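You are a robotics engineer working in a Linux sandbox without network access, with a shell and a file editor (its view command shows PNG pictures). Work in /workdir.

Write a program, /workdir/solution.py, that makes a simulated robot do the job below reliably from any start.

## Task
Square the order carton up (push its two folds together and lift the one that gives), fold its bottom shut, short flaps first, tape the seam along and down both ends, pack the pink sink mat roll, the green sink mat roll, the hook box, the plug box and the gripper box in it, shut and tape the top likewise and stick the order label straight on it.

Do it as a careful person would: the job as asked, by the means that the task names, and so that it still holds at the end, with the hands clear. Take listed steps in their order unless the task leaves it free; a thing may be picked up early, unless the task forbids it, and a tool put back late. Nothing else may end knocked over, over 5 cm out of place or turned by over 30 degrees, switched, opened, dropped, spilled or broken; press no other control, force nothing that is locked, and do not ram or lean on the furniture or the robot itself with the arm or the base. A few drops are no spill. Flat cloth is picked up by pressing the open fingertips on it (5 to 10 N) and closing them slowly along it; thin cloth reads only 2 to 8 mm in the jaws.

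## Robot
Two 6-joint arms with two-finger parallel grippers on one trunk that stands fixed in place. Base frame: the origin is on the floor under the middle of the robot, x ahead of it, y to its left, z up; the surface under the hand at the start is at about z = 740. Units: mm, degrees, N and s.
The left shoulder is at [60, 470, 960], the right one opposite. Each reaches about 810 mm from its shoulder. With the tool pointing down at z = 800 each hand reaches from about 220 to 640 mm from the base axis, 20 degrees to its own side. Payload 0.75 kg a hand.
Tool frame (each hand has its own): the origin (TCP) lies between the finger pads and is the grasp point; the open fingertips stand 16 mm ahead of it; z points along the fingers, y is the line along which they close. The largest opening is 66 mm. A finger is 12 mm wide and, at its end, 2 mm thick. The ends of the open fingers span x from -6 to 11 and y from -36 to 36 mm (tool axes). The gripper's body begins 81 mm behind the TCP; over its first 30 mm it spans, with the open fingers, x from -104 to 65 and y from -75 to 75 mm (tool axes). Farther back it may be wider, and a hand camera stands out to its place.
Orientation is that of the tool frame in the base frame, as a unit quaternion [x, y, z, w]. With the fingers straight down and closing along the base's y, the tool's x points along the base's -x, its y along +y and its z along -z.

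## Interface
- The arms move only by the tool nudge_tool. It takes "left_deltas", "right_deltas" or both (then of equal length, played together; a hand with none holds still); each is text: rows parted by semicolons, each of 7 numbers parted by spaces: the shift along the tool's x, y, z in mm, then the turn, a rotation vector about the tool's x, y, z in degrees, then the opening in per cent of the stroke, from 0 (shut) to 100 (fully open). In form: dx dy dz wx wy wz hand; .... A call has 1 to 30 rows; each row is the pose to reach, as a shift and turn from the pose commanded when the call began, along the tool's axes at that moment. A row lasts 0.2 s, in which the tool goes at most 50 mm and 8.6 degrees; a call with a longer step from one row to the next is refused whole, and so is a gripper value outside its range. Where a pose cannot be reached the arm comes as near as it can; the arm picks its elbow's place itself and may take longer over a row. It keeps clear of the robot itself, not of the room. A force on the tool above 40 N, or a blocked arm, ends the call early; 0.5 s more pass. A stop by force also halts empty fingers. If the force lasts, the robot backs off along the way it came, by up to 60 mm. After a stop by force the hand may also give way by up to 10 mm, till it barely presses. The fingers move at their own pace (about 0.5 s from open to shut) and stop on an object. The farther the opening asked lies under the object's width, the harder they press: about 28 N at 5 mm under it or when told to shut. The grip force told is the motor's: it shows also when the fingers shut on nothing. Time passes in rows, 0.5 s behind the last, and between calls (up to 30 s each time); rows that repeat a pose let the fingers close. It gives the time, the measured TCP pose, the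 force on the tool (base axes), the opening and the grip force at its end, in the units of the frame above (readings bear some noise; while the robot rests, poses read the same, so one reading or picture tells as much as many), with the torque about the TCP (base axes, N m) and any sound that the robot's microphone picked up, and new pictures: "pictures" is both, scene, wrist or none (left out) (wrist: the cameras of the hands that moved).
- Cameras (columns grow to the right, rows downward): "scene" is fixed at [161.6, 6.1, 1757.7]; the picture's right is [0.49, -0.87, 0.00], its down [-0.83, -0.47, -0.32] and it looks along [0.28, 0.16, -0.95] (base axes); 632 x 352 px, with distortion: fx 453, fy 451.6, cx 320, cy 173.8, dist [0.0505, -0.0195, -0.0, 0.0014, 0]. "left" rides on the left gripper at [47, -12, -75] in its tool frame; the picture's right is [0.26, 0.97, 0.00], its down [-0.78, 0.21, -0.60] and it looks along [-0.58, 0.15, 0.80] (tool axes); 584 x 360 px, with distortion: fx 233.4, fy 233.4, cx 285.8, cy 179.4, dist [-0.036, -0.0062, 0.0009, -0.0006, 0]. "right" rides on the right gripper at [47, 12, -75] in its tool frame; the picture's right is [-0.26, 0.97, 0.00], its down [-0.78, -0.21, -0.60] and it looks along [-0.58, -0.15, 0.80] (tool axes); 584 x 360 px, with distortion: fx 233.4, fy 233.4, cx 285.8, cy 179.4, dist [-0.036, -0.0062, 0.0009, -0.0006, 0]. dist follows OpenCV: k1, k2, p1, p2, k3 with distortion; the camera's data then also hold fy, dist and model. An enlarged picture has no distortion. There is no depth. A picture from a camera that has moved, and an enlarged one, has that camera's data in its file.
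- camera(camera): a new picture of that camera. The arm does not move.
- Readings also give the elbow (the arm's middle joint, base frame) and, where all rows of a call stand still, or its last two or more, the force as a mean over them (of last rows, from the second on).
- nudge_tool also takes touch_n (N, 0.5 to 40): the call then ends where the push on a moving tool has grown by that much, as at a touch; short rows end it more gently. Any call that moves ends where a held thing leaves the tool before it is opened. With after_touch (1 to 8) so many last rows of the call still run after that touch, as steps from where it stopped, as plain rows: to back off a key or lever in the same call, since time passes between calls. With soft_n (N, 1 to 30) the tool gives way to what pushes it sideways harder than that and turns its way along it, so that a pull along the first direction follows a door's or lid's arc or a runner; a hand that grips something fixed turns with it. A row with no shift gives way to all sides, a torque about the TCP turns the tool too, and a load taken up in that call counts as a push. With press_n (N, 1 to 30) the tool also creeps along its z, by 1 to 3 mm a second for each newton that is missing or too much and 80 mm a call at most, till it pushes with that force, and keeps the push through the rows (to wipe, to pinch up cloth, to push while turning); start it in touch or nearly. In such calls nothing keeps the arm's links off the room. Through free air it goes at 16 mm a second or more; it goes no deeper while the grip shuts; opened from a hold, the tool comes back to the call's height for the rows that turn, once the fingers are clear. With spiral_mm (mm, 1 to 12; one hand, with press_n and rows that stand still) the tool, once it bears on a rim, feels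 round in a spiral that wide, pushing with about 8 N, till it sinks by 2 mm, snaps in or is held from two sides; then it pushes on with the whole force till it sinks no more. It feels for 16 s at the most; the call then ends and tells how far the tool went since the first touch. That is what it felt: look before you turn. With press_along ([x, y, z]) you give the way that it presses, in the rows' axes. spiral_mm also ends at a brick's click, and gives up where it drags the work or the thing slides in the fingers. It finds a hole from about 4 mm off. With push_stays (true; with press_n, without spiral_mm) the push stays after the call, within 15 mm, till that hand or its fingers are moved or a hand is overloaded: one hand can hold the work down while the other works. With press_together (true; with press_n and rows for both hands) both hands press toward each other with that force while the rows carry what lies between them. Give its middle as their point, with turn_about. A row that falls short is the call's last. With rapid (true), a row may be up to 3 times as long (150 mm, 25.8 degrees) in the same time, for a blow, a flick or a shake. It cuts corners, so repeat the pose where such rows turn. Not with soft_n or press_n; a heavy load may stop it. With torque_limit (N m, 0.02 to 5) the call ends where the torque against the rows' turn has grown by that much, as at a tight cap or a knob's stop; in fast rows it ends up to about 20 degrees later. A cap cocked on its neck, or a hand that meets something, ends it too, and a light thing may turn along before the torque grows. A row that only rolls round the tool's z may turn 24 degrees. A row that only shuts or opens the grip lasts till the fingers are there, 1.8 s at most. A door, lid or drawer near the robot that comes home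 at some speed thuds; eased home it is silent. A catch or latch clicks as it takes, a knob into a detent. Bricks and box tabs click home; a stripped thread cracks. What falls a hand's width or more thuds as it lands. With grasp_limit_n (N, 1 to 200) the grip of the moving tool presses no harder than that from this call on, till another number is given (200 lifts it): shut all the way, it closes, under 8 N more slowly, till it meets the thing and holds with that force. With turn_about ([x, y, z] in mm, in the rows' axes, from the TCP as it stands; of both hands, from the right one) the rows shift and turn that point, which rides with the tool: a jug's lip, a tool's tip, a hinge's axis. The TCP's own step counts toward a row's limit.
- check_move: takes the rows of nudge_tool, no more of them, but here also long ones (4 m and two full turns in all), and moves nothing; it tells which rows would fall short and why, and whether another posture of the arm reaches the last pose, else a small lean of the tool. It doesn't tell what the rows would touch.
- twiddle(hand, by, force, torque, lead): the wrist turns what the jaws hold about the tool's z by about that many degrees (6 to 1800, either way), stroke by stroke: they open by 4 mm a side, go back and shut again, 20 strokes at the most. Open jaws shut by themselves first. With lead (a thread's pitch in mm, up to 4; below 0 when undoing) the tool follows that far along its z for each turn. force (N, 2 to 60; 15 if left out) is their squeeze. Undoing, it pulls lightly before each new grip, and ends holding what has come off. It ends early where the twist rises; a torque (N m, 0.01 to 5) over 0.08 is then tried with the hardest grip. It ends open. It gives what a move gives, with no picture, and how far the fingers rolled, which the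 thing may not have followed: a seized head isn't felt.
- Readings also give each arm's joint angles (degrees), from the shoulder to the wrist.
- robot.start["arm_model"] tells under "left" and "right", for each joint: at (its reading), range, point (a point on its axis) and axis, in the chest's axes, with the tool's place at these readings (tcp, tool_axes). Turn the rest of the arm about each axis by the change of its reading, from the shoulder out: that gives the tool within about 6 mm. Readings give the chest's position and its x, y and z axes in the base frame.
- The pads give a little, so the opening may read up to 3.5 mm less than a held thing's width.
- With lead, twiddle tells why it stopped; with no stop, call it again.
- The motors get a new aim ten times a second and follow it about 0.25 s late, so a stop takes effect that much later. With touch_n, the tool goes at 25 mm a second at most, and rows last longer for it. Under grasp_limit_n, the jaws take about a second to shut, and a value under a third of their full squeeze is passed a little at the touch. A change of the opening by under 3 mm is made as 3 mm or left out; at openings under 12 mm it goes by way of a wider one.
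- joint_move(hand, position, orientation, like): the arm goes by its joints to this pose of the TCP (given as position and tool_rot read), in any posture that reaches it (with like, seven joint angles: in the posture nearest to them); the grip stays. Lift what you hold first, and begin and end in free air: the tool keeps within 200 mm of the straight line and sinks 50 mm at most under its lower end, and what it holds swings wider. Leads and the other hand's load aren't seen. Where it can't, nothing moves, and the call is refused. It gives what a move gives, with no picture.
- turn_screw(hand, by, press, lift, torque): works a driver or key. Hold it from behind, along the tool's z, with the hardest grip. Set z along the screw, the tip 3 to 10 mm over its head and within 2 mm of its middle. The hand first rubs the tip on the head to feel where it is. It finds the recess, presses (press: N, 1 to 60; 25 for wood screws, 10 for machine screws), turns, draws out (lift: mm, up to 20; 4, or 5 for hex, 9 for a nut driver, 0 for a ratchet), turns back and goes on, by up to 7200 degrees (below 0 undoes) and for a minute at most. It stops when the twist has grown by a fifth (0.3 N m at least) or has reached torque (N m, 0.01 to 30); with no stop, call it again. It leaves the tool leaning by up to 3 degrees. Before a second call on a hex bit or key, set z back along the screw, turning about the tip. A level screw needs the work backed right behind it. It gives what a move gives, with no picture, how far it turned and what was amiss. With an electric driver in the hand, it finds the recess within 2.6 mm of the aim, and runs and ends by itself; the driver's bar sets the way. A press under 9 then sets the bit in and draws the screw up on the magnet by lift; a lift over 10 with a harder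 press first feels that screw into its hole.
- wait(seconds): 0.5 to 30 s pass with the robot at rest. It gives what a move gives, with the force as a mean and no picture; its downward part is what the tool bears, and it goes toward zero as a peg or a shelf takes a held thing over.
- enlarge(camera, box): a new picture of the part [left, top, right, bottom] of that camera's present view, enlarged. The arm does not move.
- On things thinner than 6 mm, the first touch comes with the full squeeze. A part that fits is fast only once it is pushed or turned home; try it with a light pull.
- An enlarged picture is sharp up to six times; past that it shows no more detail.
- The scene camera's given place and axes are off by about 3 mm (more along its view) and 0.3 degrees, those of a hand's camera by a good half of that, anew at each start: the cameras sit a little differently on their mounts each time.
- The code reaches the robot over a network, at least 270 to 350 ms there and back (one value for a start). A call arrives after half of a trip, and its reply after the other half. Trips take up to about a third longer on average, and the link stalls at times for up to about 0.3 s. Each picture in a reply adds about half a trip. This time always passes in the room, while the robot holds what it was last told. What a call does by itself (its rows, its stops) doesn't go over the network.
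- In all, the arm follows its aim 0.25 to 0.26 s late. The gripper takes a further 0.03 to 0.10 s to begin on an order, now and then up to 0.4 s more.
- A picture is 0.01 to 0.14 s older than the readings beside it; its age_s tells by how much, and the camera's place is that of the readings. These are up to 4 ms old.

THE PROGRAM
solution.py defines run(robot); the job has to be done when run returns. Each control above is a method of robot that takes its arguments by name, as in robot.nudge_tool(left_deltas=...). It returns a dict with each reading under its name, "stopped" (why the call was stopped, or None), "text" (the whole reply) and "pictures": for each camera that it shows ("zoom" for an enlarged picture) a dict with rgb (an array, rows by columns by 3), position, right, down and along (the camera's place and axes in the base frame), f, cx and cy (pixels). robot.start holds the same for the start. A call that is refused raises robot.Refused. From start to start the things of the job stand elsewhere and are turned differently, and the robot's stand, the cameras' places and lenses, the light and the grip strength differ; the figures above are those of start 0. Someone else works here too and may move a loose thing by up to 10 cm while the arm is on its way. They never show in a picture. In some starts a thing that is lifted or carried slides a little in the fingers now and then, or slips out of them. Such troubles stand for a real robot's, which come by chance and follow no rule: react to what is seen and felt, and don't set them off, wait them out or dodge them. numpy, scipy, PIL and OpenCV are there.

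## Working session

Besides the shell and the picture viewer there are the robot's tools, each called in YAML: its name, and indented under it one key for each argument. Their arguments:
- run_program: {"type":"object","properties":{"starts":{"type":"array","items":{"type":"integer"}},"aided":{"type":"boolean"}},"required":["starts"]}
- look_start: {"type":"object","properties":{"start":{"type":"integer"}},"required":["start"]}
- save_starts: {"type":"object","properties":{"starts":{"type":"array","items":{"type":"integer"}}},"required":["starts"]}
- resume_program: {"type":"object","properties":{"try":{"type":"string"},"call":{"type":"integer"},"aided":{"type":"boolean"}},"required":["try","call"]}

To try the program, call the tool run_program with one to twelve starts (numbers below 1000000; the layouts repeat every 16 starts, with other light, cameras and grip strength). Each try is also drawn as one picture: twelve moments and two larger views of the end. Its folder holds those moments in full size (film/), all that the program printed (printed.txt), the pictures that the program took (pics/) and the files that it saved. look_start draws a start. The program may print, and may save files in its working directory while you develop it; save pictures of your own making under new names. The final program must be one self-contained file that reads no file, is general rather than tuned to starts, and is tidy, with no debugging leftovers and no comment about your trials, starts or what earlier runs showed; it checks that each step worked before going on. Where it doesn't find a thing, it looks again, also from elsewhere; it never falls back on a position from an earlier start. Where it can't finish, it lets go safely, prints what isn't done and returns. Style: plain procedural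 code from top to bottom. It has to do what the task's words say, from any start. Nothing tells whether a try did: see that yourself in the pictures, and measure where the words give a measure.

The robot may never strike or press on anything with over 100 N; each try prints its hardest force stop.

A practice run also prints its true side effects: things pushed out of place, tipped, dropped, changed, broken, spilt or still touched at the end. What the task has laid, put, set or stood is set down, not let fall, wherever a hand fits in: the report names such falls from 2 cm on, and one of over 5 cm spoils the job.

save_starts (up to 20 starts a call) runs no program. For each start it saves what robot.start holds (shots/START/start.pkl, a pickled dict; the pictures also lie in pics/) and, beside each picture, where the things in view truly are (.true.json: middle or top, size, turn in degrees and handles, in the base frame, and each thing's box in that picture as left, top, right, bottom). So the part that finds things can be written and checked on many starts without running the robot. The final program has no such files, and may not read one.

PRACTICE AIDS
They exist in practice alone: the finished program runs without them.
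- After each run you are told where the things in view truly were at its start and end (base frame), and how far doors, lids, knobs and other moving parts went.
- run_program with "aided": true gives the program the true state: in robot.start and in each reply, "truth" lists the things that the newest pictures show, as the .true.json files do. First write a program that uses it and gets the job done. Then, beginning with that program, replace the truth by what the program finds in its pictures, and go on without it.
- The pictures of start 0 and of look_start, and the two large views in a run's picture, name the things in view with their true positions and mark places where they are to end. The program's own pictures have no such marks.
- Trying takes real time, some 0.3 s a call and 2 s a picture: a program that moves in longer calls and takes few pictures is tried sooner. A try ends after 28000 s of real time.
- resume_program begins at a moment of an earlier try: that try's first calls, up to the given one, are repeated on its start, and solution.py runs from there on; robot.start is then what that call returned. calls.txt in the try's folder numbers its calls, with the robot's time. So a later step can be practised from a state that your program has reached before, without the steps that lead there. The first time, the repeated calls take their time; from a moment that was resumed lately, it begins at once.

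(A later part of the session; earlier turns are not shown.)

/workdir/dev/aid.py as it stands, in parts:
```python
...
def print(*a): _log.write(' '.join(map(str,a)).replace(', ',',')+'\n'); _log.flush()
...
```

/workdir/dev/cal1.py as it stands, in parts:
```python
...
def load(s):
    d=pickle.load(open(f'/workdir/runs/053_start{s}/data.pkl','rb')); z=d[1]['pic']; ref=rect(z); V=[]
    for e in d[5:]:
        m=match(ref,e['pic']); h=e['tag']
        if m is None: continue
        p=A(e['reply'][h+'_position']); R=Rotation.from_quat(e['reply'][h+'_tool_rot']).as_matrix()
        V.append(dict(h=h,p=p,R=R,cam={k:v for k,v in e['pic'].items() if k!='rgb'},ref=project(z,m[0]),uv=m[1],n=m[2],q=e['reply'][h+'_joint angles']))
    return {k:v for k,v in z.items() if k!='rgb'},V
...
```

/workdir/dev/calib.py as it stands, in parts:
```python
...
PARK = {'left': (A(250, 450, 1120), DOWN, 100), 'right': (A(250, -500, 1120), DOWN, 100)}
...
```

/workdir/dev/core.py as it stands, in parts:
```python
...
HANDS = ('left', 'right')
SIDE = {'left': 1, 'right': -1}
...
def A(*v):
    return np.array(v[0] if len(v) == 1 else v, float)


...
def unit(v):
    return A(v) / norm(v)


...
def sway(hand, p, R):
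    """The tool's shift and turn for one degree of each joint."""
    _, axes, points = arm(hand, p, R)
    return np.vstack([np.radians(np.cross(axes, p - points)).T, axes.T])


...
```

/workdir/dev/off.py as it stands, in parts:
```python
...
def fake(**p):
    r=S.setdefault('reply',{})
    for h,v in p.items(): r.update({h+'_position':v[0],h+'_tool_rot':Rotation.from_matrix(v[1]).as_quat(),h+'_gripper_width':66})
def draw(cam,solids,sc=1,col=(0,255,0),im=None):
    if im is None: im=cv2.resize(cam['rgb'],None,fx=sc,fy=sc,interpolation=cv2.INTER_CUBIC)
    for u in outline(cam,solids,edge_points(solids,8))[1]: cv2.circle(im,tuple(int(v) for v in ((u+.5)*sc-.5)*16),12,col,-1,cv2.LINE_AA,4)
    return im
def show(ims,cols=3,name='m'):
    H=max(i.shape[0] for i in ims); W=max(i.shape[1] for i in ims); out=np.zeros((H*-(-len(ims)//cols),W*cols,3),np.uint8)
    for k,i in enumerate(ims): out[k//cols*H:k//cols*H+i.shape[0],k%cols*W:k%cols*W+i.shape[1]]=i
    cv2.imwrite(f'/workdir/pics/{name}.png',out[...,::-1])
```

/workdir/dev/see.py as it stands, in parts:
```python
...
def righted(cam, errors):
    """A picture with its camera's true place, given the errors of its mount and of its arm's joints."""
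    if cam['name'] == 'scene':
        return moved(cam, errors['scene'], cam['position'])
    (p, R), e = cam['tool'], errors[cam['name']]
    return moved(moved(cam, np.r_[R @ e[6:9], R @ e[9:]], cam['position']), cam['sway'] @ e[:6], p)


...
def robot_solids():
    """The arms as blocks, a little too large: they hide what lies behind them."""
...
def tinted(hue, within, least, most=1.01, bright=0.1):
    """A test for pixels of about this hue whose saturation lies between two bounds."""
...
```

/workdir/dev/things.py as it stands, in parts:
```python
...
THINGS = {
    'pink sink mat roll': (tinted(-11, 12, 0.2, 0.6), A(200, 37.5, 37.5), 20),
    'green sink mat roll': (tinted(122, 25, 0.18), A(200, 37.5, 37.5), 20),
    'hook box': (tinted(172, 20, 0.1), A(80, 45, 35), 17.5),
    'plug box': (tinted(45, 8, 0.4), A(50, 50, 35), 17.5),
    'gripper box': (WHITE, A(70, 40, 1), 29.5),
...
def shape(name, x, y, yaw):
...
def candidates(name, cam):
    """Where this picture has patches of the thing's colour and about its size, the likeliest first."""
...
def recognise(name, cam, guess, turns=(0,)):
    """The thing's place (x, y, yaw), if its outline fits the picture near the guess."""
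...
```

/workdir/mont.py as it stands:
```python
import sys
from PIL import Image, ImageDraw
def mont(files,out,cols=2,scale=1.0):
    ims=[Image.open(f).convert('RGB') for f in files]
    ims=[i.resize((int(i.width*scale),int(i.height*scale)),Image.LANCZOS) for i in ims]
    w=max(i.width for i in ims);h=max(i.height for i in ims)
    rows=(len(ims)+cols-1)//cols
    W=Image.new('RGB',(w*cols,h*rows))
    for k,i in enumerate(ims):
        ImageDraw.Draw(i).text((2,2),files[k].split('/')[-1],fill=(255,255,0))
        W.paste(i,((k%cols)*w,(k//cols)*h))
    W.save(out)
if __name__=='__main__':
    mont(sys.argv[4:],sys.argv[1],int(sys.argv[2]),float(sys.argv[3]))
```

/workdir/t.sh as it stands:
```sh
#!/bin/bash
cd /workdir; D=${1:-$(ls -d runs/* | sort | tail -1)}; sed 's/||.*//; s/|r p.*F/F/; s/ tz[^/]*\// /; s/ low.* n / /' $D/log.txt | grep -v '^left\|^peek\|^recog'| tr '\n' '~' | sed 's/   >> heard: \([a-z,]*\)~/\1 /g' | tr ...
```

```bash
cd /workdir; grep -n -B4 -A3 "STOP" runs/082_start0/log.txt | cut -c1-150 | head -30; echo; grep -E "recognise|hover" runs/082_start5/log.txt | tail -12; echo; ./t.sh runs/082_start10 | sed -n '/^gun t/,$p' | head -50; for s in 0 5 11; do grep "  tape" runs/082_start$s/log.txt; done
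```

```text
234-  tape [18,19,17] [-34,-33,-32]
235-  tape [16,15,14] [-3,-4,-4]
236-  look standing [412,-14,2,90,90,90,90,90] -> [412.3,-14.5,2.1,89.5] [90,90,90,90] [[105,130]] ||  in[419,-16,921],-178
237-   >> stopped in row 3 (left hand): the force on the tool passed its limit at 40 N (the readings are from after the stop); the commanded pose is n
238:STOP stopped in row 3 (left hand): the force on the tool passed its limit at 40 N (the readings are from after the stop); the commanded pose is no
239:STOP stopped in row 3 (left hand): the force on the tool passed its limit at 40 N (the readings are from after the stop); the commanded pose is no
240-clamp 210 t=766 |l p[429,91,896] m[1,-1,1] u[0,0,0] F[-3,19,-1] w66 |r p[441,-119,900] m[4,0,5] u[0,0,0] F[-2,-18,-1] w66 || BB=90 FB=90 LB=90 RB=
241-lifted 210 t=769 |l p[426,90,981] m[-3,-2,6] u[0,0,0] F[3,12,-5] w66 |r p[436,-119,983] m[0,0,8] u[0,0,0] F[3,-14,-3] w66 || BB=90 FB=90 LB=90 RB=
242-rolled 211 t=776 |l p[429,90,982] m[-4,-2,7] u[0,0,0] F[-4,17,0] w66 |r p[433,-121,986] m[0,-1,11] u[0,0,0] F[4,-14,-2] w66 || BB=90 FB=90 LB=90 R

recognise pink sink mat roll left [486.3,304.0,-4.9] 46.0 114.0
note hover 120 [[510,293,760],[503,373,760]]
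recognise pink sink mat roll scene [509.9,300.5,-4.5] 155.0 156.0
recognise pink sink mat roll left [491.0,303.2,-4.5] 44.0 126.0
note hover 120 [[510,293,760],[503,373,760]]
recognise pink sink mat roll scene [509.9,300.5,-4.5] 155.0 156.0
recognise pink sink mat roll left [489.4,303.5,-4.6] 45.0 124.0
note hover 120 [[510,293,760],[503,373,760]]
recognise pink sink mat roll scene [509.9,300.5,-4.5] 154.0 156.0
recognise pink sink mat roll left [492.3,303.3,-4.8] 38.0 104.0
note hover 120 [[510,293,760],[503,373,760]]
recognise pink sink mat roll scene [509.9,300.5,-4.5] 156.0 156.0

gun t=407 |l p[407,-15,947] m[2,1,4] u[-14,3,-34] F[4,0,18] w65 F[2,0,4] w21 
gun up t=420 |l p[407,-15,947] m[2,1,4] u[-14,3,-34] F[3,-1,18] w65 F[1,0,-7] w21 
note seat [-0.6,-0.5,1.0,-3.6] [[6,117],[0,106]] handle[28.1,2.0,-15.9] centre[-60.9,14.4,14.5]
roll 148 -50 0 [-2,1,-4] [2,-1,4] 0.13 q4=113 true [134,94,-42] [7.6,-26.5] t=428 F[-4,-2,-3] w21 
note seat [0.0,0.0,0.0,0.0] [[0,122],[0,93]] handle[27.5,0.9,-15.9] centre[-61.3,14.3,14.8]
roll 145 -50 0 [1,1,-4] [1,-2,8] 0.07 q4=113 true [133,94,-42] [6.9,-26.5] t=431 F[5,3,-6] w21 
roll 141 -50 0 [1,-2,-4] [0,0,13] 0.16 q4=113 true [131,93,-42] [7.3,-26.6] t=432 F[11,6,-6] w21 
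roll 124 -50 3 [-6,-2,2] [0,1,11] -0.76 q4=115 true [132,81,-43] [8.7,-22.7] t=433 F[16,4,-6] w22 
roll 146 -50 0 [-1,3,9] [1,-2,2] 0.08 q4=113 true [147,80,-36] [7.5,-21.9] t=435 F[-10,-5,-5] w20 
note seat [-0.4,-0.1,0.6,8.2] [[25,115],[0,113]] handle[28.6,-1.3,-13.5] centre[-60.8,18.0,9.1]
roll 145 -50 0 [1,0,0] [1,-2,2] 0.17 q4=113 true [147,78,-46] [7.9,-22.1] t=437 F[2,1,-2] w20 
roll 141 -50 0 [2,-3,-8] [-1,1,10] 0.17 q4=114 true [147,74,-56] [7.1,-21.1] t=438 F[11,6,-6] w20 
roll 117 -50 3 [-4,-2,-1] [0,3,11] -0.84 q4=116 true [132,77,-49] [8.8,-21.3] t=440 F[15,4,-6] w22 
roll 146 -50 0 [0,4,9] [0,-1,2] 0.10 q4=113 true [149,80,-40] [7.4,-21.2] t=442 F[-11,-6,-3] w20 
note seat [-4.4,0.3,3.1,21.8] [[25,103],[49,98]] handle[27.5,-1.8,-12.6] centre[-62.7,17.7,9.2]
roll 145 -50 0 [-1,2,-2] [0,-3,4] 0.14 q4=113 true [145,78,-49] [7.3,-21.3] t=444 F[8,6,-4] w20 
roll 141 -50 0 [1,-1,-8] [-1,-2,12] 0.20 q4=114 true [142,76,-57] [7.1,-21.2] t=446 F[11,6,-6] w20 
roll 110 -50 3 [-6,-3,2] [0,1,10] -0.83 q4=117 true [134,74,-48] [9.5,-20.6] t=447 F[14,4,-6] w22 
roll 146 -50 0 [1,2,8] [-1,-1,1] 0.13 q4=113 true [148,80,-43] [7.2,-21.6] t=449 F[-11,-5,-4] w20 
note seat [-3.7,-2.3,0.6,8.5] [[29,118],[0,110]] handle[23.1,-1.9,-13.8] centre[-67.0,17.2,8.3]
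roll 145 -50 0 [1,0,3] [-1,-2,-2] 0.18 q4=113 true [147,78,-48] [7.8,-21.6] t=452 F[6,2,-2] w20 
roll 141 -50 0 [1,-2,-11] [-2,1,9] 0.17 q4=114 true [144,75,-62] [7.3,-21.3] t=453 F[10,6,-6] w20 
roll 110 -50 3 [-4,-2,-2] [0,3,11] -0.91 q4=117 true [131,75,-56] [9.0,-20.7] t=454 F[15,3,-6] w22 
roll 146 -50 0 [-1,4,8] [1,-1,3] 0.11 q4=113 true [148,79,-46] [7.3,-20.7] t=456 F[-10,-4,-4] w20 
note seat [-7.7,-0.6,3.6,21.4] [[37,100],[42,98]] handle[21.3,-1.7,-13.1] centre[-68.6,17.5,8.1]
roll 145 -50 0 [0,3,7] [0,-3,-4] 0.23 q4=113 true [147,80,-46] [7.9,-21.8] t=459 F[2,2,-1] w20 
roll 141 -50 0 [0,-1,-8] [0,-2,3] 0.16 q4=114 true [142,77,-61] [7.6,-21.7] t=460 F[8,4,-4] w20 
roll 124 -30 3 [-7,-1,-9] [0,-1,13] -1.00 q4=115 true [131,75,-45] [8.1,-20.9] t=462 F[15,5,-6] w21 
roll 146 -30 0 [-1,-1,11] [0,0,2] 0.10 q4=112 true [146,77,-24] [6.4,-21.6] t=464 F[-11,-5,-5] w20 
note seat [-5.4,-3.3,0.8,8.6] [[29,132],[0,112]] handle[20.5,-1.2,-13.6] centre[-70.7,17.6,8.3]
roll 145 -30 0 [1,0,0] [0,0,2] 0.20 q4=112 true [148,77,-36] [7.5,-21.2] t=466 F[-10,-5,-4] w20 
roll 141 -30 0 [3,1,-6] [-3,-1,8] 0.17 q4=113 true [145,77,-41] [6.9,-21.2] t=468 F[9,5,-4] w20 
roll 117 -30 3 [-6,-3,-4] [0,2,12] -0.87 q4=115 true [132,74,-42] [8.4,-20.3] t=469 F[15,4,-6] w21 
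roll 146 -30 0 [-1,3,11] [0,-1,1] 0.10 q4=112 true [147,79,-27] [5.9,-21.0] t=471 F[-10,-5,-4] w20 
note seat [-0.2,0.2,3.1,19.8] [[42,124],[25,92]] handle[17.6,-1.1,-13.3] centre[-73.1,16.7,7.9]
roll 145 -30 0 [0,1,-1] [1,-2,2] 0.14 q4=112 true [145,78,-38] [7.2,-21.1] t=473 F[1,1,-2] w20 
roll 141 -30 0 [2,-1,-7] [-1,-1,9] 0.15 q4=112 true [144,76,-45] [7.1,-20.9] t=475 F[10,6,-4] w20 
roll 110 -30 3 [-5,-3,-2] [0,2,11] -0.90 q4=116 true [132,73,-42] [8.6,-20.1] t=476 F[14,4,-6] w21 
roll 146 -30 0 [-1,2,9] [1,0,2] 0.13 q4=112 true [148,81,-31] [6.5,-21.3] t=478 F[-9,-6,-5] w19 
note seat [-2.3,-0.3,3.2,20.5] [[42,119],[31,90]] handle[14.6,-0.9,-13.6] centre[-76.3,17.0,8.6]
roll 145 -30 0 [0,0,1] [1,-1,1] 0.20 q4=112 true [148,77,-40] [7.2,-20.8] t=481 F[-6,-4,-3] w19 
roll 141 -30 0 [1,-2,-11] [0,2,12] 0.18 q4=112 true [143,75,-52] [7.2,-20.6] t=482 F[11,6,-6] w19 
roll 110 -30 3 [-4,-1,2] [0,3,10] -0.93 q4=115 true [130,75,-41] [8.5,-19.7] t=483 F[15,4,-6] w21 
roll 146 -30 0 [0,3,9] [0,-1,1] 0.11 q4=112 true [148,79,-35] [5.9,-20.5] t=486 F[-9,-6,-5] w19 
note seat [-3.5,-1.0,1.6,20.8] [[44,121],[24,89]] handle[12.5,-1.4,-12.7] centre[-78.0,16.8,7.6]
roll 145 -30 0 [0,1,0] [0,-2,2] 0.14 q4=112 true [146,76,-44] [7.0,-20.4] t=488 F[1,1,-2] w19 
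roll 141 -30 0 [1,-2,-9] [-1,0,11] 0.15 q4=113 true [144,73,-54] [6.4,-20.1] t=489 F[11,6,-6] w19 
roll 124 -11 3 [-8,0,-2] [0,0,13] -0.96 q4=113 true [131,76,-28] [7.8,-19.9] t=491 F[15,5,-6] w20 
roll 146 -11 0 [-1,-1,10] [1,1,3] 0.10 q4=111 true [147,75,-16] [4.9,-20.6] t=493 F[-10,-4,-5] w19 
note seat [-8.6,-0.1,3.6,19.6] [[45,124],[32,105]] handle[11.4,-1.5,-13.0] centre[-79.3,17.3,7.6]
  tape [6,7,7,9,11,12,13,15,15,16,16,17] [22,17,14,6,-1,-6,-12,-14,-16,-20,-21,-22]
  tape [16,16,-1] [-34,-33,-3]
  tape [14,14,13] [-2,-2,-2]
  tape [6,7,9,10,12,13,14,16,15,15,17,17] [22,16,13,4,-4,-8,-13,-15,-19,-21,-21,-24]
  tape [18,19,17] [-34,-33,-32]
  tape [16,15,14] [-3,-4,-4]
  tape [4,6,8,10,11,13,14,15,16,15,17,17] [22,13,9,2,-4,-9,-14,-15,-18,-21,-21,-23]
  tape [15,17,17] [-28,-29,-28]
  tape [14,14,13] [-2,-2,0]
  tape [8,6,6,4,5,6,7,10,11,12,14,15] [9,16,22,21,20,17,10,5,-2,-9,-11,-17]
  tape [19,19,0] [-34,-33,0]
  tape [12,12,11] [0,3,2]
  tape [7,6,5,4,5,6,8,11,12,13,16,16] [14,19,24,21,19,15,7,1,-6,-11,-13,-19]
  tape [19,19,18] [-34,-33,-34]
  tape [13,14,11] [-1,1,3]
```

```bash
cd /workdir; for s in 0 5 11; do echo == $s; ./t.sh runs/082_start$s | grep -E "roll -1[0-9][0-9] |^gun up|tape \[" | grep -v "roll -1[48]8\|roll -130\|roll -185\|roll -145 6\|roll -114" | sed 's/ t=.*F/ F/; s/ q4=[0-9]*//' | cut -c1-110 | grep -v "tape \[[0-9]*,[0-9]*,[0-9]*,"; done; for s in 0 5 11 10; do grep -m2 "note seat" runs/082_start$s/log.txt | cut -c1-100; done
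```

```text
== 0
gun up F[1,0,-8] w20 
roll -145 -16 0 [0,0,0] [-1,-6,7] 0.28 true [-147,0,-17] [8.3,11.3] F[0,0,-7] w19 
roll -141 -16 0 [-3,0,1] [2,-6,7] 0.28 true [-146,2,-16] [8.9,11.2] F[-2,-1,-6] w19 
rip roll -124 -16 3 [4,3,8] [-1,-8,-1] 0.96 true [-140,0,-33] [5.5,10.4] F[-5,-5,-3] w22 
roll -124 -36 3 [5,0,-6] [-1,-9,5] 0.82 true [-141,-4,-70] [5.9,11.2] F[-3,2,0] w22 
roll -146 -36 0 [3,-2,-4] [-3,-6,9] 0.30 true [-163,22,-66] [15.6,8.3] F[2,5,-7] w22 
roll -145 -36 0 [-1,0,0] [-2,-6,10] 0.24 true [-166,24,-62] [15.7,8.3] F[0,1,-9] w22 
roll -141 -36 0 [-5,2,1] [2,-8,9] 0.31 true [-166,27,-61] [16.2,8.4] F[0,-1,-7] w22 
roll -117 -36 3 [4,4,3] [-1,-12,5] 0.90 true [-142,28,-70] [12.5,7.8] F[-7,-5,-4] w23 
roll -146 -36 0 [1,-6,-4] [-1,-6,9] 0.36 true [-177,18,-78] [14.6,7.4] F[2,6,-7] w23 
roll -145 -36 0 [-2,3,-1] [1,-9,10] 0.30 true [-172,0,-70] [14.4,10.6] F[1,6,-7] w23 
roll -141 -36 0 [3,-4,-3] [-1,-5,13] 0.33 true [-163,-3,-72] [13.8,10.9] F[1,3,-6] w23 
roll -110 -36 3 [-2,5,8] [-1,-10,5] 1.03 true [-142,0,-65] [10.1,10.9] F[-7,-5,-3] w24 
roll -146 -36 0 [1,-2,-4] [-2,-8,9] 0.34 true [-172,1,-75] [15.5,10.0] F[1,5,-5] w23 
roll -145 -36 0 [-1,-3,-2] [-1,-6,11] 0.37 true [-174,-6,-72] [14.8,11.3] F[2,4,-7] w23 
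roll -141 -36 0 [1,2,5] [-2,-8,7] 0.29 true [-166,-1,-64] [14.9,10.8] F[-1,-3,-5] w23 
roll -110 -36 3 [-2,1,-1] [-1,-9,7] 1.00 true [-142,2,-71] [9.3,11.0] F[-6,-5,-3] w23 
roll -146 -36 0 [1,-1,-3] [-2,-7,10] 0.31 true [-174,2,-73] [13.1,10.6] F[2,6,-6] w23 
roll -145 -36 0 [1,0,-1] [-2,-7,11] 0.30 true [-174,3,-69] [13.2,10.7] F[1,0,-9] w23 
roll -141 -36 0 [-4,1,1] [1,-8,11] 0.37 true [-174,3,-68] [13.3,10.8] F[1,0,-8] w23 
roll -145 -36 0 [-1,-1,-2] [3,-8,12] 0.37 true [-174,4,-70] [13.8,10.8] F[2,5,-6] w23 
roll -170 10 0 [4,-5,2] [-1,-3,11] 0.26 true [-193,15,-6] [4.2,7.9] F[1,0,-7] w21 
snap roll -170 45 0 [-3,2,5] [2,-5,6] 0.24 true [-183,32,40] [-0.3,5.0] F[-3,-5,-6] w20 
  tape [16,16,-1] [-34,-33,-3]
  tape [14,14,13] [-2,-2,-2]
gun up F[1,-1,-8] w20 
roll -145 -16 0 [0,-2,-4] [-2,-7,3] 0.36 true [-148,-5,-19] [11.5,11.4] F[2,5,-6] w20 
roll -141 -16 0 [-2,2,1] [0,-9,2] 0.35 true [-147,0,-15] [12.2,11.3] F[-1,-1,-6] w20 
rip roll -124 -16 4 [-1,9,20] [0,-14,-14] 0.28 true [-134,4,2] [11.0,9.9] F[-5,-4,0] w20 
roll -124 -36 4 [-5,15,18] [0,-13,-15] -0.85 true [-127,6,5] [10.1,9.5] F[-9,-1,7] w21 
rip roll -146 -36 0 [4,-7,-11] [-4,-7,-4] 0.37 true [-158,-17,-55] [11.6,11.3] F[1,3,-6] w20 
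roll -145 -36 0 [-5,1,-2] [1,-8,-1] 0.29 true [-163,-3,-48] [13.0,10.8] F[-2,-4,-4] w20 
roll -141 -36 0 [1,0,-1] [1,-7,-1] 0.30 true [-152,-6,-47] [11.8,11.1] F[-1,-2,-7] w20 
rip roll -117 -36 4 [0,2,-1] [0,-9,0] 0.93 true [-140,-1,-55] [5.7,11.2] F[-5,-4,-4] w22 
roll -145 -36 0 [0,0,-4] [0,-9,5] 0.33 true [-169,-4,-60] [9.3,11.3] F[2,5,-6] w22 
roll -170 10 0 [1,-5,3] [-2,-4,1] 0.26 true [-200,3,1] [-0.6,8.8] F[1,1,-8] w21 
snap roll -170 45 0 [-1,-3,0] [0,0,1] 0.23 true [-182,16,41] [-1.2,6.8] F[-4,-4,-5] w20 
  tape [18,19,17] [-34,-33,-32]
  tape [16,15,14] [-3,-4,-4]
== 5
gun up F[0,0,-8] w20 
roll -145 -16 0 [-2,2,-3] [0,-7,10] 0.29 true [-145,4,-19] [7.9,11.3] F[-1,0,-9] w20 
roll -141 -16 0 [-1,1,1] [1,-8,10] 0.49 true [-140,2,-16] [6.7,11.1] F[-1,0,-9] w20 
rip roll -124 -16 4 [6,-2,7] [0,-5,2] 0.88 true [-139,-5,-31] [0.6,11.0] F[-4,-1,-6] w22 
roll -124 -36 4 [7,1,-1] [0,-6,3] 0.80 true [-138,-5,-60] [0.2,11.5] F[-4,1,-1] w22 
roll -146 -36 0 [2,2,-5] [-2,-7,8] 0.27 true [-160,30,-60] [12.9,8.5] F[1,6,-8] w21 
roll -145 -36 0 [0,-1,-1] [-2,-6,9] 0.40 true [-157,4,-51] [10.7,10.8] F[2,5,-7] w21 
roll -141 -36 0 [-1,0,0] [-1,-6,9] 0.27 true [-153,4,-50] [10.8,10.9] F[1,-1,-7] w21 
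rip roll -117 -36 4 [-1,3,12] [-1,-9,-3] 0.98 true [-141,4,-50] [7.1,9.9] F[-6,-6,-2] w22 
roll -145 -36 0 [2,-1,-3] [-3,-8,0] 0.39 true [-166,0,-63] [9.2,10.2] F[1,2,-2] w22 
roll -170 10 0 [-2,-2,-10] [0,-6,10] 0.28 true [-188,21,-10] [5.0,6.3] F[0,1,-8] w21 
snap roll -170 45 0 [-1,-8,-1] [1,2,11] 0.24 true [-182,19,37] [-0.3,5.8] F[-2,-4,-5] w20 
  tape [15,17,17] [-28,-29,-28]
  tape [14,14,13] [-2,-2,0]
== 11
gun up F[8,0,-5] w20 
roll -145 -16 0 [0,0,-2] [-4,-5,8] 0.34 true [-150,-5,-21] [5.7,11.7] F[1,4,-7] w20 
roll -141 -16 0 [-5,0,-3] [2,-5,11] 0.33 true [-153,-4,-22] [6.4,11.5] F[1,2,-6] w20 
rip roll -124 -16 3 [7,0,9] [0,-5,2] 0.90 true [-139,-3,-18] [-1.9,11.4] F[-7,-1,-6] w20 
rip roll -124 -36 3 [8,-1,-3] [0,-4,5] 0.74 true [-140,-4,-53] [-1.8,11.9] F[-2,-1,-1] w20 
roll -145 -36 0 [2,1,-6] [-2,-4,11] 0.34 true [-165,-3,-53] [0.3,12.1] F[0,5,-7] w20 
roll -170 10 0 [1,-1,3] [-3,-3,8] 0.20 true [-196,1,6] [-4.9,10.9] F[1,0,-7] w20 
roll -170 45 0 [-4,-6,-2] [2,2,10] 0.20 true [-189,26,39] [1.0,5.5] F[0,1,-6] w20 
  tape [19,19,0] [-34,-33,0]
  tape [12,12,11] [0,3,2]
gun up F[3,0,-6] w20 
roll -145 -16 0 [1,1,1] [-2,-6,11] 0.40 true [-149,9,-20] [8.5,11.0] F[1,-1,-6] w20 
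roll -141 -16 0 [-5,2,2] [3,-8,9] 0.33 true [-149,12,-17] [8.9,10.6] F[-2,1,-5] w20 
rip roll -124 -16 4 [5,-1,6] [0,-7,2] 0.82 true [-139,16,-21] [0.3,10.6] F[-6,-6,-3] w20 
rip roll -124 -36 4 [5,-1,-7] [0,-6,9] 0.82 true [-139,15,-53] [0.5,11.5] F[-5,0,-1] w20 
roll -145 -36 0 [3,-2,-5] [-3,-4,14] 0.33 true [-161,17,-51] [2.7,11.6] F[1,4,-7] w20 
roll -170 10 0 [-2,0,2] [-1,-4,11] 0.26 true [-196,23,5] [-5.1,9.8] F[0,1,-7] w20 
snap roll -170 45 0 [1,-2,1] [-2,-2,10] 0.23 true [-196,23,41] [-5.3,9.7] F[-1,-4,-5] w20 
  tape [19,19,18] [-34,-33,-34]
  tape [13,14,11] [-1,1,3]
note seat [-6.6,-0.9,1.4,2.8] [[89,154],[97,213]] handle[33.5,8.8,-9.1] centre[-59.8,25.0,-15.9]
note seat [-8.5,-0.2,-3.3,4.7] [[58,91],[70,106]] handle[34.5,9.4,-8.9] centre[-58.9,25.0,-15.9]
note seat [-1.8,-2.0,2.9,3.3] [[54,139],[87,184]] handle[40.0,-0.9,-18.3] centre[-52.9,16.2,-23.9]
note seat [-2.1,-2.6,-0.2,5.3] [[32,104],[45,96]] handle[39.6,-1.2,-18.6] centre[-54.1,15.3,-23.4]
note seat [-4.0,-1.2,-1.2,3.2] [[68,112],[68,111]] handle[36.6,3.0,-8.4] centre[-56.6,18.7,-18.0]
note seat [-4.9,-0.4,-3.5,4.2] [[45,76],[56,68]] handle[36.0,2.5,-7.6] centre[-57.1,18.2,-17.7]
note seat [-0.6,-0.5,1.0,-3.6] [[6,117],[0,106]] handle[28.1,2.0,-15.9] centre[-60.9,14.4,14.5]
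note seat [0.0,0.0,0.0,0.0] [[0,122],[0,93]] handle[27.5,0.9,-15.9] centre[-61.3,14.3,14.8]
```

```bash
cd /workdir; ls runs/082_start5/pics/*left.png | tail -3; ls runs/082_start11/pics/*right.png | tail -4; F=$(ls runs/082_start5/pics/*left.png | tail -2 | head -1); G=$(ls runs/082_start11/pics/*right.png | tail -3 | head -1);  H=$(ls runs/082_start0/pics/*right.png | tail -3 | head -1); K=$(ls runs/082_start10/pics/*zoom.png | awk -F/ '{print $4+0, $0}' | sort -n | awk '$1>215' | head -1 | cut -d' ' -f2); python3 mont.py pics/m.png 2 0.9 $F $G $H $K; grep -n "gun" runs/082_start10/log.txt | head; sed -n '205,225p' runs/082_start10/calls.txt | cut -c1-60
```

```text
runs/082_start5/pics/413_left.png
runs/082_start5/pics/415_left.png
runs/082_start5/pics/421_left.png
runs/082_start11/pics/646_right.png
runs/082_start11/pics/649_right.png
runs/082_start11/pics/651_right.png
runs/082_start11/pics/654_right.png
67:recognise tape gun scene [538.7,-397.9,-15.6] 94.0 110.0
68:recognise tape gun right [533.5,-400.9,-17.1] 60.0 72.0
70:recognise tape gun right [532.8,-399.0,-16.1] 40.0 58.0
72:gun t=407 |l p[407,-15,947] m[2,1,4] u[-14,3,-34] F[4,0,18] w65 |r p[440,-399,757] m[0,1,-1] u[0,0,0] F[2,0,4] w21 || BB=90 FB=90 LB=90 RB=90 sh=89 in[401,-10,921],176
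73:gun up t=420 |l p[407,-15,947] m[2,1,4] u[-14,3,-34] F[3,-1,18] w65 |r p[531,-224,1106] m[-2,-5,0] u[0,0,0] F[1,0,-7] w21 || BB=90 FB=90 LB=90 RB=90 sh=89 in[400,-10,921],176
205 429.4 s camera
206 430.8 s nudge_tool
207 432.1 s nudge_tool
208 433.1 s nudge_tool
209 434.8 s nudge_tool
210 435.1 s enlarge
211 435.7 s camera
212 437.4 s nudge_tool
213 438.4 s nudge_tool
214 439.7 s nudge_tool
215 441.8 s nudge_tool
216 442.2 s enlarge
217 442.8 s camera
218 444.4 s nudge_tool
219 445.5 s nudge_tool
220 446.8 s nudge_tool
221 449.0 s nudge_tool
222 449.4 s enlarge
223 450.0 s camera
224 451.7 s nudge_tool
225 452.8 s nudge_tool
```

View /workdir/pics/m.png

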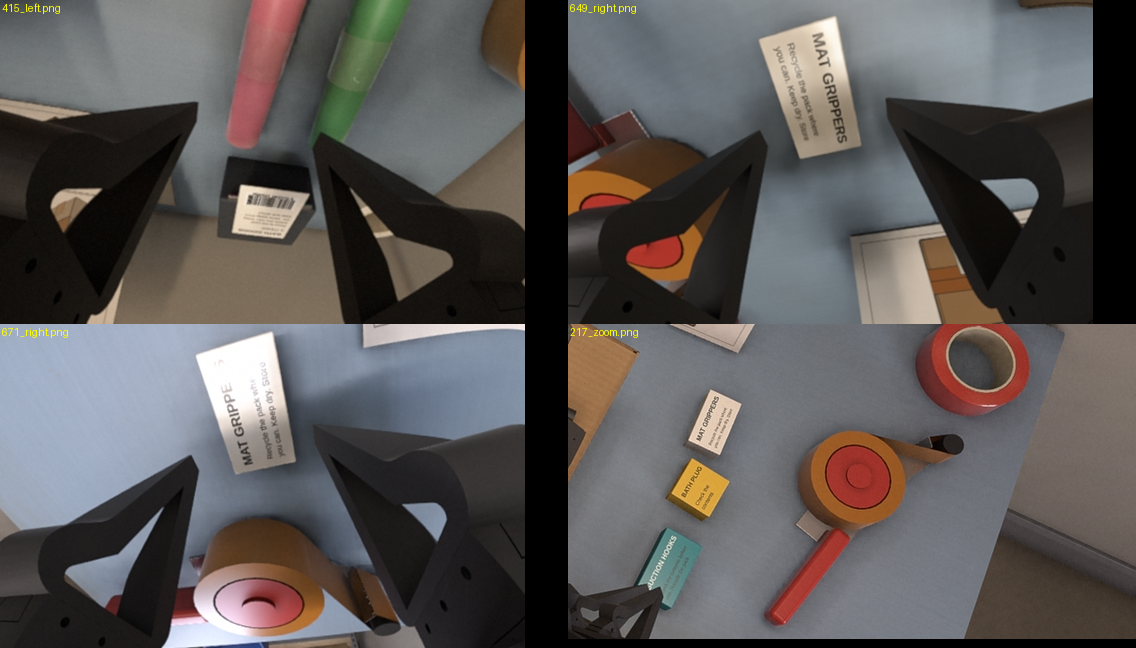

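```bash
cd /workdir; cat dev/off.py; python3 - <<'E'
import pickle,glob,cv2,numpy as np
for D in sorted(glob.glob('runs/07[7-9]*')+glob.glob('runs/080*')):
    try: g=pickle.load(open(D+'/gun.pkl','rb'))
    except Exception as e: continue
    print(D,len(g),[len(x[0]) for x in g])
    ims=[x[0][2]['rgb'] for x in g if len(x[0])==3]
    if len(ims)>=2: cv2.imwrite('pics/m.png',np.hstack([ims[0],ims[-1]])[...,::-1])
for s,f,pts in ((5,'415_left',[(300,30),(280,100),(270,140),(260,110)]),(11,'649_right',[(250,40),(270,120),(280,165),(300,100)]),(0,'671_right',[(250,40),(300,150),(310,100)])):
    S=pickle.load(open(f'runs/082_start{s}/ck_1.pkl','rb')); im=cv2.imread(f'runs/082_start{s}/pics/{f}.png')[...,::-1]*S['gains'][f[4:]]
    hsv=cv2.cvtColor(cv2.GaussianBlur(im.astype(np.float32)/255,(0,0),2),cv2.COLOR_RGB2HSV)
    print(s,{k:np.round(v,2).tolist() for k,v in S['gains'].items()},[np.round(hsv[y,x],2).tolist() for x,y in pts])
E
```

```text
import pickle,sys,os,glob,json,time
os.chdir('/tmp')
for f in ('core','see','carton'): exec(compile(open(f'/workdir/dev/{f}.py').read(),f,'exec'))
np.set_printoptions(precision=2,suppress=True,linewidth=200)
S['shoulder']={h:A(60,470*SIDE[h],960) for h in HANDS}
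S['errors']={'scene':np.zeros(6),'left':np.zeros(12),'right':np.zeros(12)}
def fake(**p):
    r=S.setdefault('reply',{})
    for h,v in p.items(): r.update({h+'_position':v[0],h+'_tool_rot':Rotation.from_matrix(v[1]).as_quat(),h+'_gripper_width':66})
def draw(cam,solids,sc=1,col=(0,255,0),im=None):
    if im is None: im=cv2.resize(cam['rgb'],None,fx=sc,fy=sc,interpolation=cv2.INTER_CUBIC)
    for u in outline(cam,solids,edge_points(solids,8))[1]: cv2.circle(im,tuple(int(v) for v in ((u+.5)*sc-.5)*16),12,col,-1,cv2.LINE_AA,4)
    return im
def show(ims,cols=3,name='m'):
    H=max(i.shape[0] for i in ims); W=max(i.shape[1] for i in ims); out=np.zeros((H*-(-len(ims)//cols),W*cols,3),np.uint8)
    for k,i in enumerate(ims): out[k//cols*H:k//cols*H+i.shape[0],k%cols*W:k%cols*W+i.shape[1]]=i
    cv2.imwrite(f'/workdir/pics/{name}.png',out[...,::-1])Traceback (most recent call last):
  File "<stdin>", line 5, in <module>
KeyError: 0
```

View /workdir/pics/m.png

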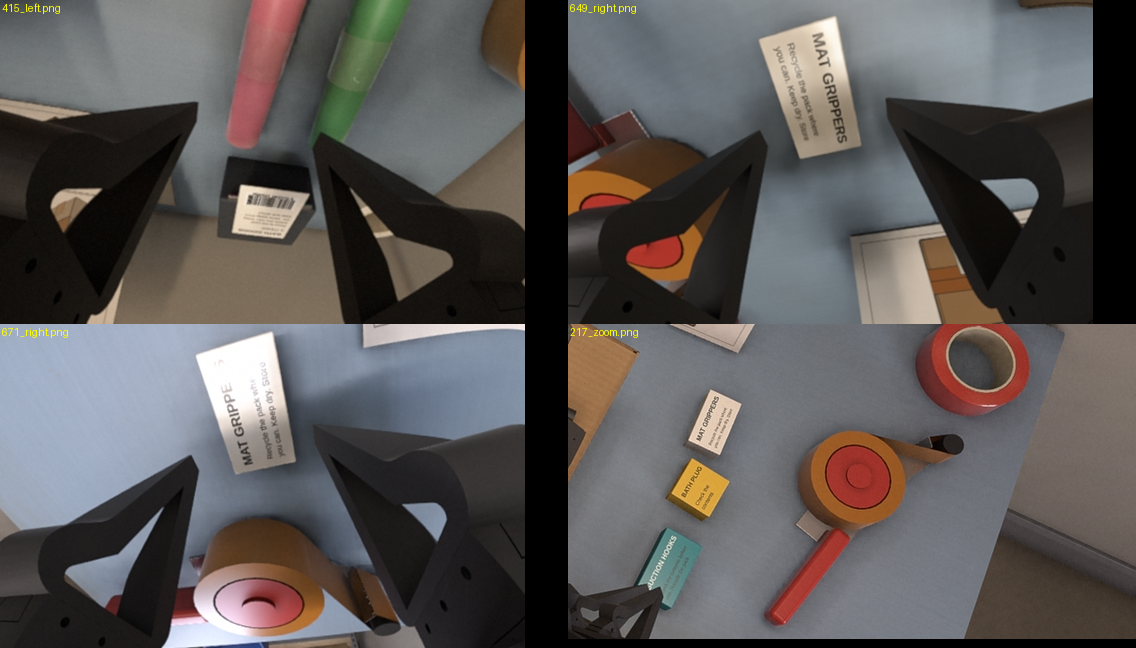

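```bash
cd /workdir; python3 - <<'E'
import pickle,glob,cv2,numpy as np
ims=[]
for D in sorted(glob.glob('runs/07[7-9]*')+glob.glob('runs/080*')):
    try: g=pickle.load(open(D+'/gun.pkl','rb')); n=[len(x[0]) for x in g]
    except Exception as e: continue
    print(D,n)
    ims=[x[0][2]['rgb'] for x in g if len(x[0])==3] or ims
cv2.imwrite('pics/m.png',np.hstack([ims[0],ims[-1]])[...,::-1])
for s,f,pts in ((5,'415_left',[(300,30),(280,100),(270,140),(260,110)]),(11,'649_right',[(250,40),(270,120),(280,165),(300,100)]),(0,'671_right',[(250,40),(300,150),(310,100)])):
    S=pickle.load(open(f'runs/082_start{s}/ck_1.pkl','rb')); im=cv2.imread(f'runs/082_start{s}/pics/{f}.png')[...,::-1]*S['gains'][f[4:]]
    hsv=cv2.cvtColor(cv2.GaussianBlur(im.astype(np.float32)/255,(0,0),2),cv2.COLOR_RGB2HSV)
    print(s,{k:np.round(v,2).tolist() for k,v in S['gains'].items()},[np.round(hsv[y,x].astype(float),2).tolist() for x,y in pts])
E
```

```text
runs/078_start0 [2, 3, 2, 3, 3, 3, 3]
runs/079_start0 [2, 2, 2]
runs/080_start0 [2, 2, 2, 2, 3]
5 {'scene': [1.03, 1.11, 1.18], 'left': [1.28, 1.26, 1.19], 'right': [1.26, 1.28, 1.33]} [[5.56, 0.45, 0.97], [0.13, 0.45, 0.86], [0.12, 0.47, 0.84], [1.95, 0.37, 0.74]]
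11 {'scene': [1.04, 1.06, 1.03], 'left': [0.96, 0.94, 0.92], 'right': [1.05, 1.05, 1.07]} [[31.59, 0.18, 0.88], [32.97, 0.22, 0.57], [32.22, 0.2, 0.65], [31.93, 0.19, 0.68]]
0 {'scene': [1.03, 1.04, 0.98], 'left': [0.87, 0.85, 0.79], 'right': [0.88, 0.86, 0.78]} [[43.31, 0.11, 0.88], [34.53, 0.23, 0.42], [33.41, 0.22, 0.67]]
```

View /workdir/pics/m.png

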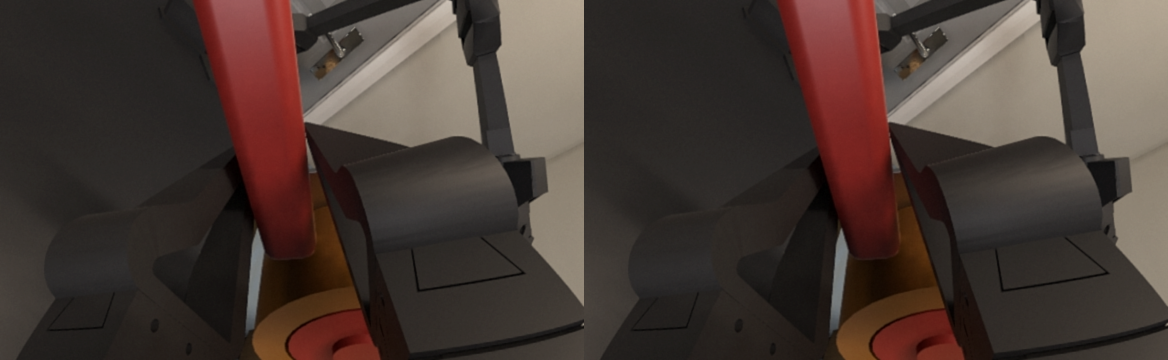

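```bash
cd /workdir; cat runs/082_start5/pics/415_left.json | head -c 600; echo; cat >> dev/off.py <<'E'
for f in ('calib','things','open_up','close','tape','pack','label'): exec(compile(open(f'/workdir/dev/{f}.py').read(),f,'exec'))
def T(*a,**k): pass
def state(run,ck='1'):
    S.update(pickle.load(open(f'/workdir/runs/{run}/ck_{ck}.pkl','rb')))
def load(run,file,width=66):
    j=json.load(open(f'/workdir/runs/{run}/pics/{file}.json')); name=file.split('_')[1].replace('zoom','scene')
    cam={**j,'name':name,'rgb':cv2.imread(f'/workdir/runs/{run}/pics/{file}.png')[...,::-1],**{k:A(j[k]) for k in ('position','right','down','along')}}
    fake(**{h:PARK[h] for h in HANDS})
    if name in HANDS:
        s=SIDE[name]; M=A([unit([0.26*s,0.97,0]),unit([-.78,.21*s,-.6]),unit([-.58,.15*s,.8])])
        R=Rotation.from_matrix(A([cam['right'],cam['down'],cam['along']]).T@M).as_matrix(); p=cam['position']-R@A(47,-12*s,-75)
        fake(**{name:(p,R)}); S['reply'][name+'_gripper_width']=width; cam.update(tool=(p,R),sway=sway(name,p,R))
    cam['hiding']=robot_solids(); cam=righted(cam,S['errors'])
    return {**cam,'rgb':(cam['rgb']*S['gains'][name]).astype(np.float32)}
def u8(cam): return {**cam,'rgb':np.clip(cam['rgb'],0,255).astype(np.uint8)}
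E
cat > /tmp/v1.py <<'E'
exec(open('/workdir/dev/off.py').read())
def T(*a,**k): print(*a)
def f1(v): return np.round(A(v),1).tolist()
THINGS['pink sink mat roll']=(tinted(-7,19,0.18,0.62),)+THINGS['pink sink mat roll'][1:]
THINGS['gripper box']=(tinted(30,80,0,0.3,bright=0.36),A(70,40,30),15)
ims=[]
for run,name,fs,g in (('082_start5','pink sink mat roll',['415_left'],A(510,300,-4.5)),('082_start11','gripper box',['649_right','651_right'],A(518,-213,-1.5)),('082_start0','gripper box',['671_right'],A(537,-244,88))):
    state(run,'5')
    z=sorted(glob.glob(f'/workdir/runs/{run}/pics/*scene.png'))[-1].split('/')[-1][:-4]
    for f in fs+[z]:
        cam=load(run,f,41); r=recognise(name,cam,g); print(f,[f1(c) for c in candidates(name,cam)])
        im=u8(cam)['rgb'].copy(); im[THINGS[name][0](cam['rgb']),1]//=2
        ims.append(draw(cam,shape(name,*(g if r is None else r)),im=im))
show([cv2.resize(i,None,fx=.7,fy=.7) for i in ims],3)
E
python3 /tmp/v1.py
```

```text
{"position": [452.3, 285.3, 952.5], "right": [-0.2206, 0.9688, -0.1131], "down": [0.6652, 0.2343, 0.7089], "along": [0.7133, 0.0812, -0.6962], "f": 233.4, "cx": 285.8, "cy": 179.4, "fy": 233.4, "dist": [-0.036, -0.0062, 0.0009, -0.0006, 0], "model": "radial", "age_s": 0.04}
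recognise pink sink mat roll left [508.3, 302.1, -4.6] 125.0 125.0
415_left [[546.6, 299.6, -4.6]]
recognise pink sink mat roll scene [510.4, 302.1, -4.1] 153.0 160.0
418_scene [[511.9, 301.6, -4.4], [714.3, -446.6, 54.4]]
recognise gripper box right [518.3, -212.1, -1.8] 35.0 35.0
649_right [[520.7, -214.2, -1.6], [587.8, -502.6, -87.8]]
recognise gripper box right [518.4, -212.6, -1.7] 36.0 36.0
651_right [[519.4, -213.6, -1.7], [645.7, -703.8, -88.0]]
recognise gripper box scene [517.1, -214.3, -5.3] 16.0 65.0
624_scene [[580.6, -219.0, -0.9], [820.9, -495.3, 66.0], [494.4, 574.9, -17.6]]
recognise gripper box right [537.1, -244.5, 88.6] 29.0 29.0
671_right [[534.7, -246.6, 87.7], [646.6, -588.0, -71.4], [277.2, -285.4, 38.0]]
recognise gripper box scene [536.3, -242.3, 88.1] 34.0 44.0
635_scene [[537.5, -243.9, 88.5], [233.6, 872.8, 81.0], [438.6, 572.1, -22.4]]
```

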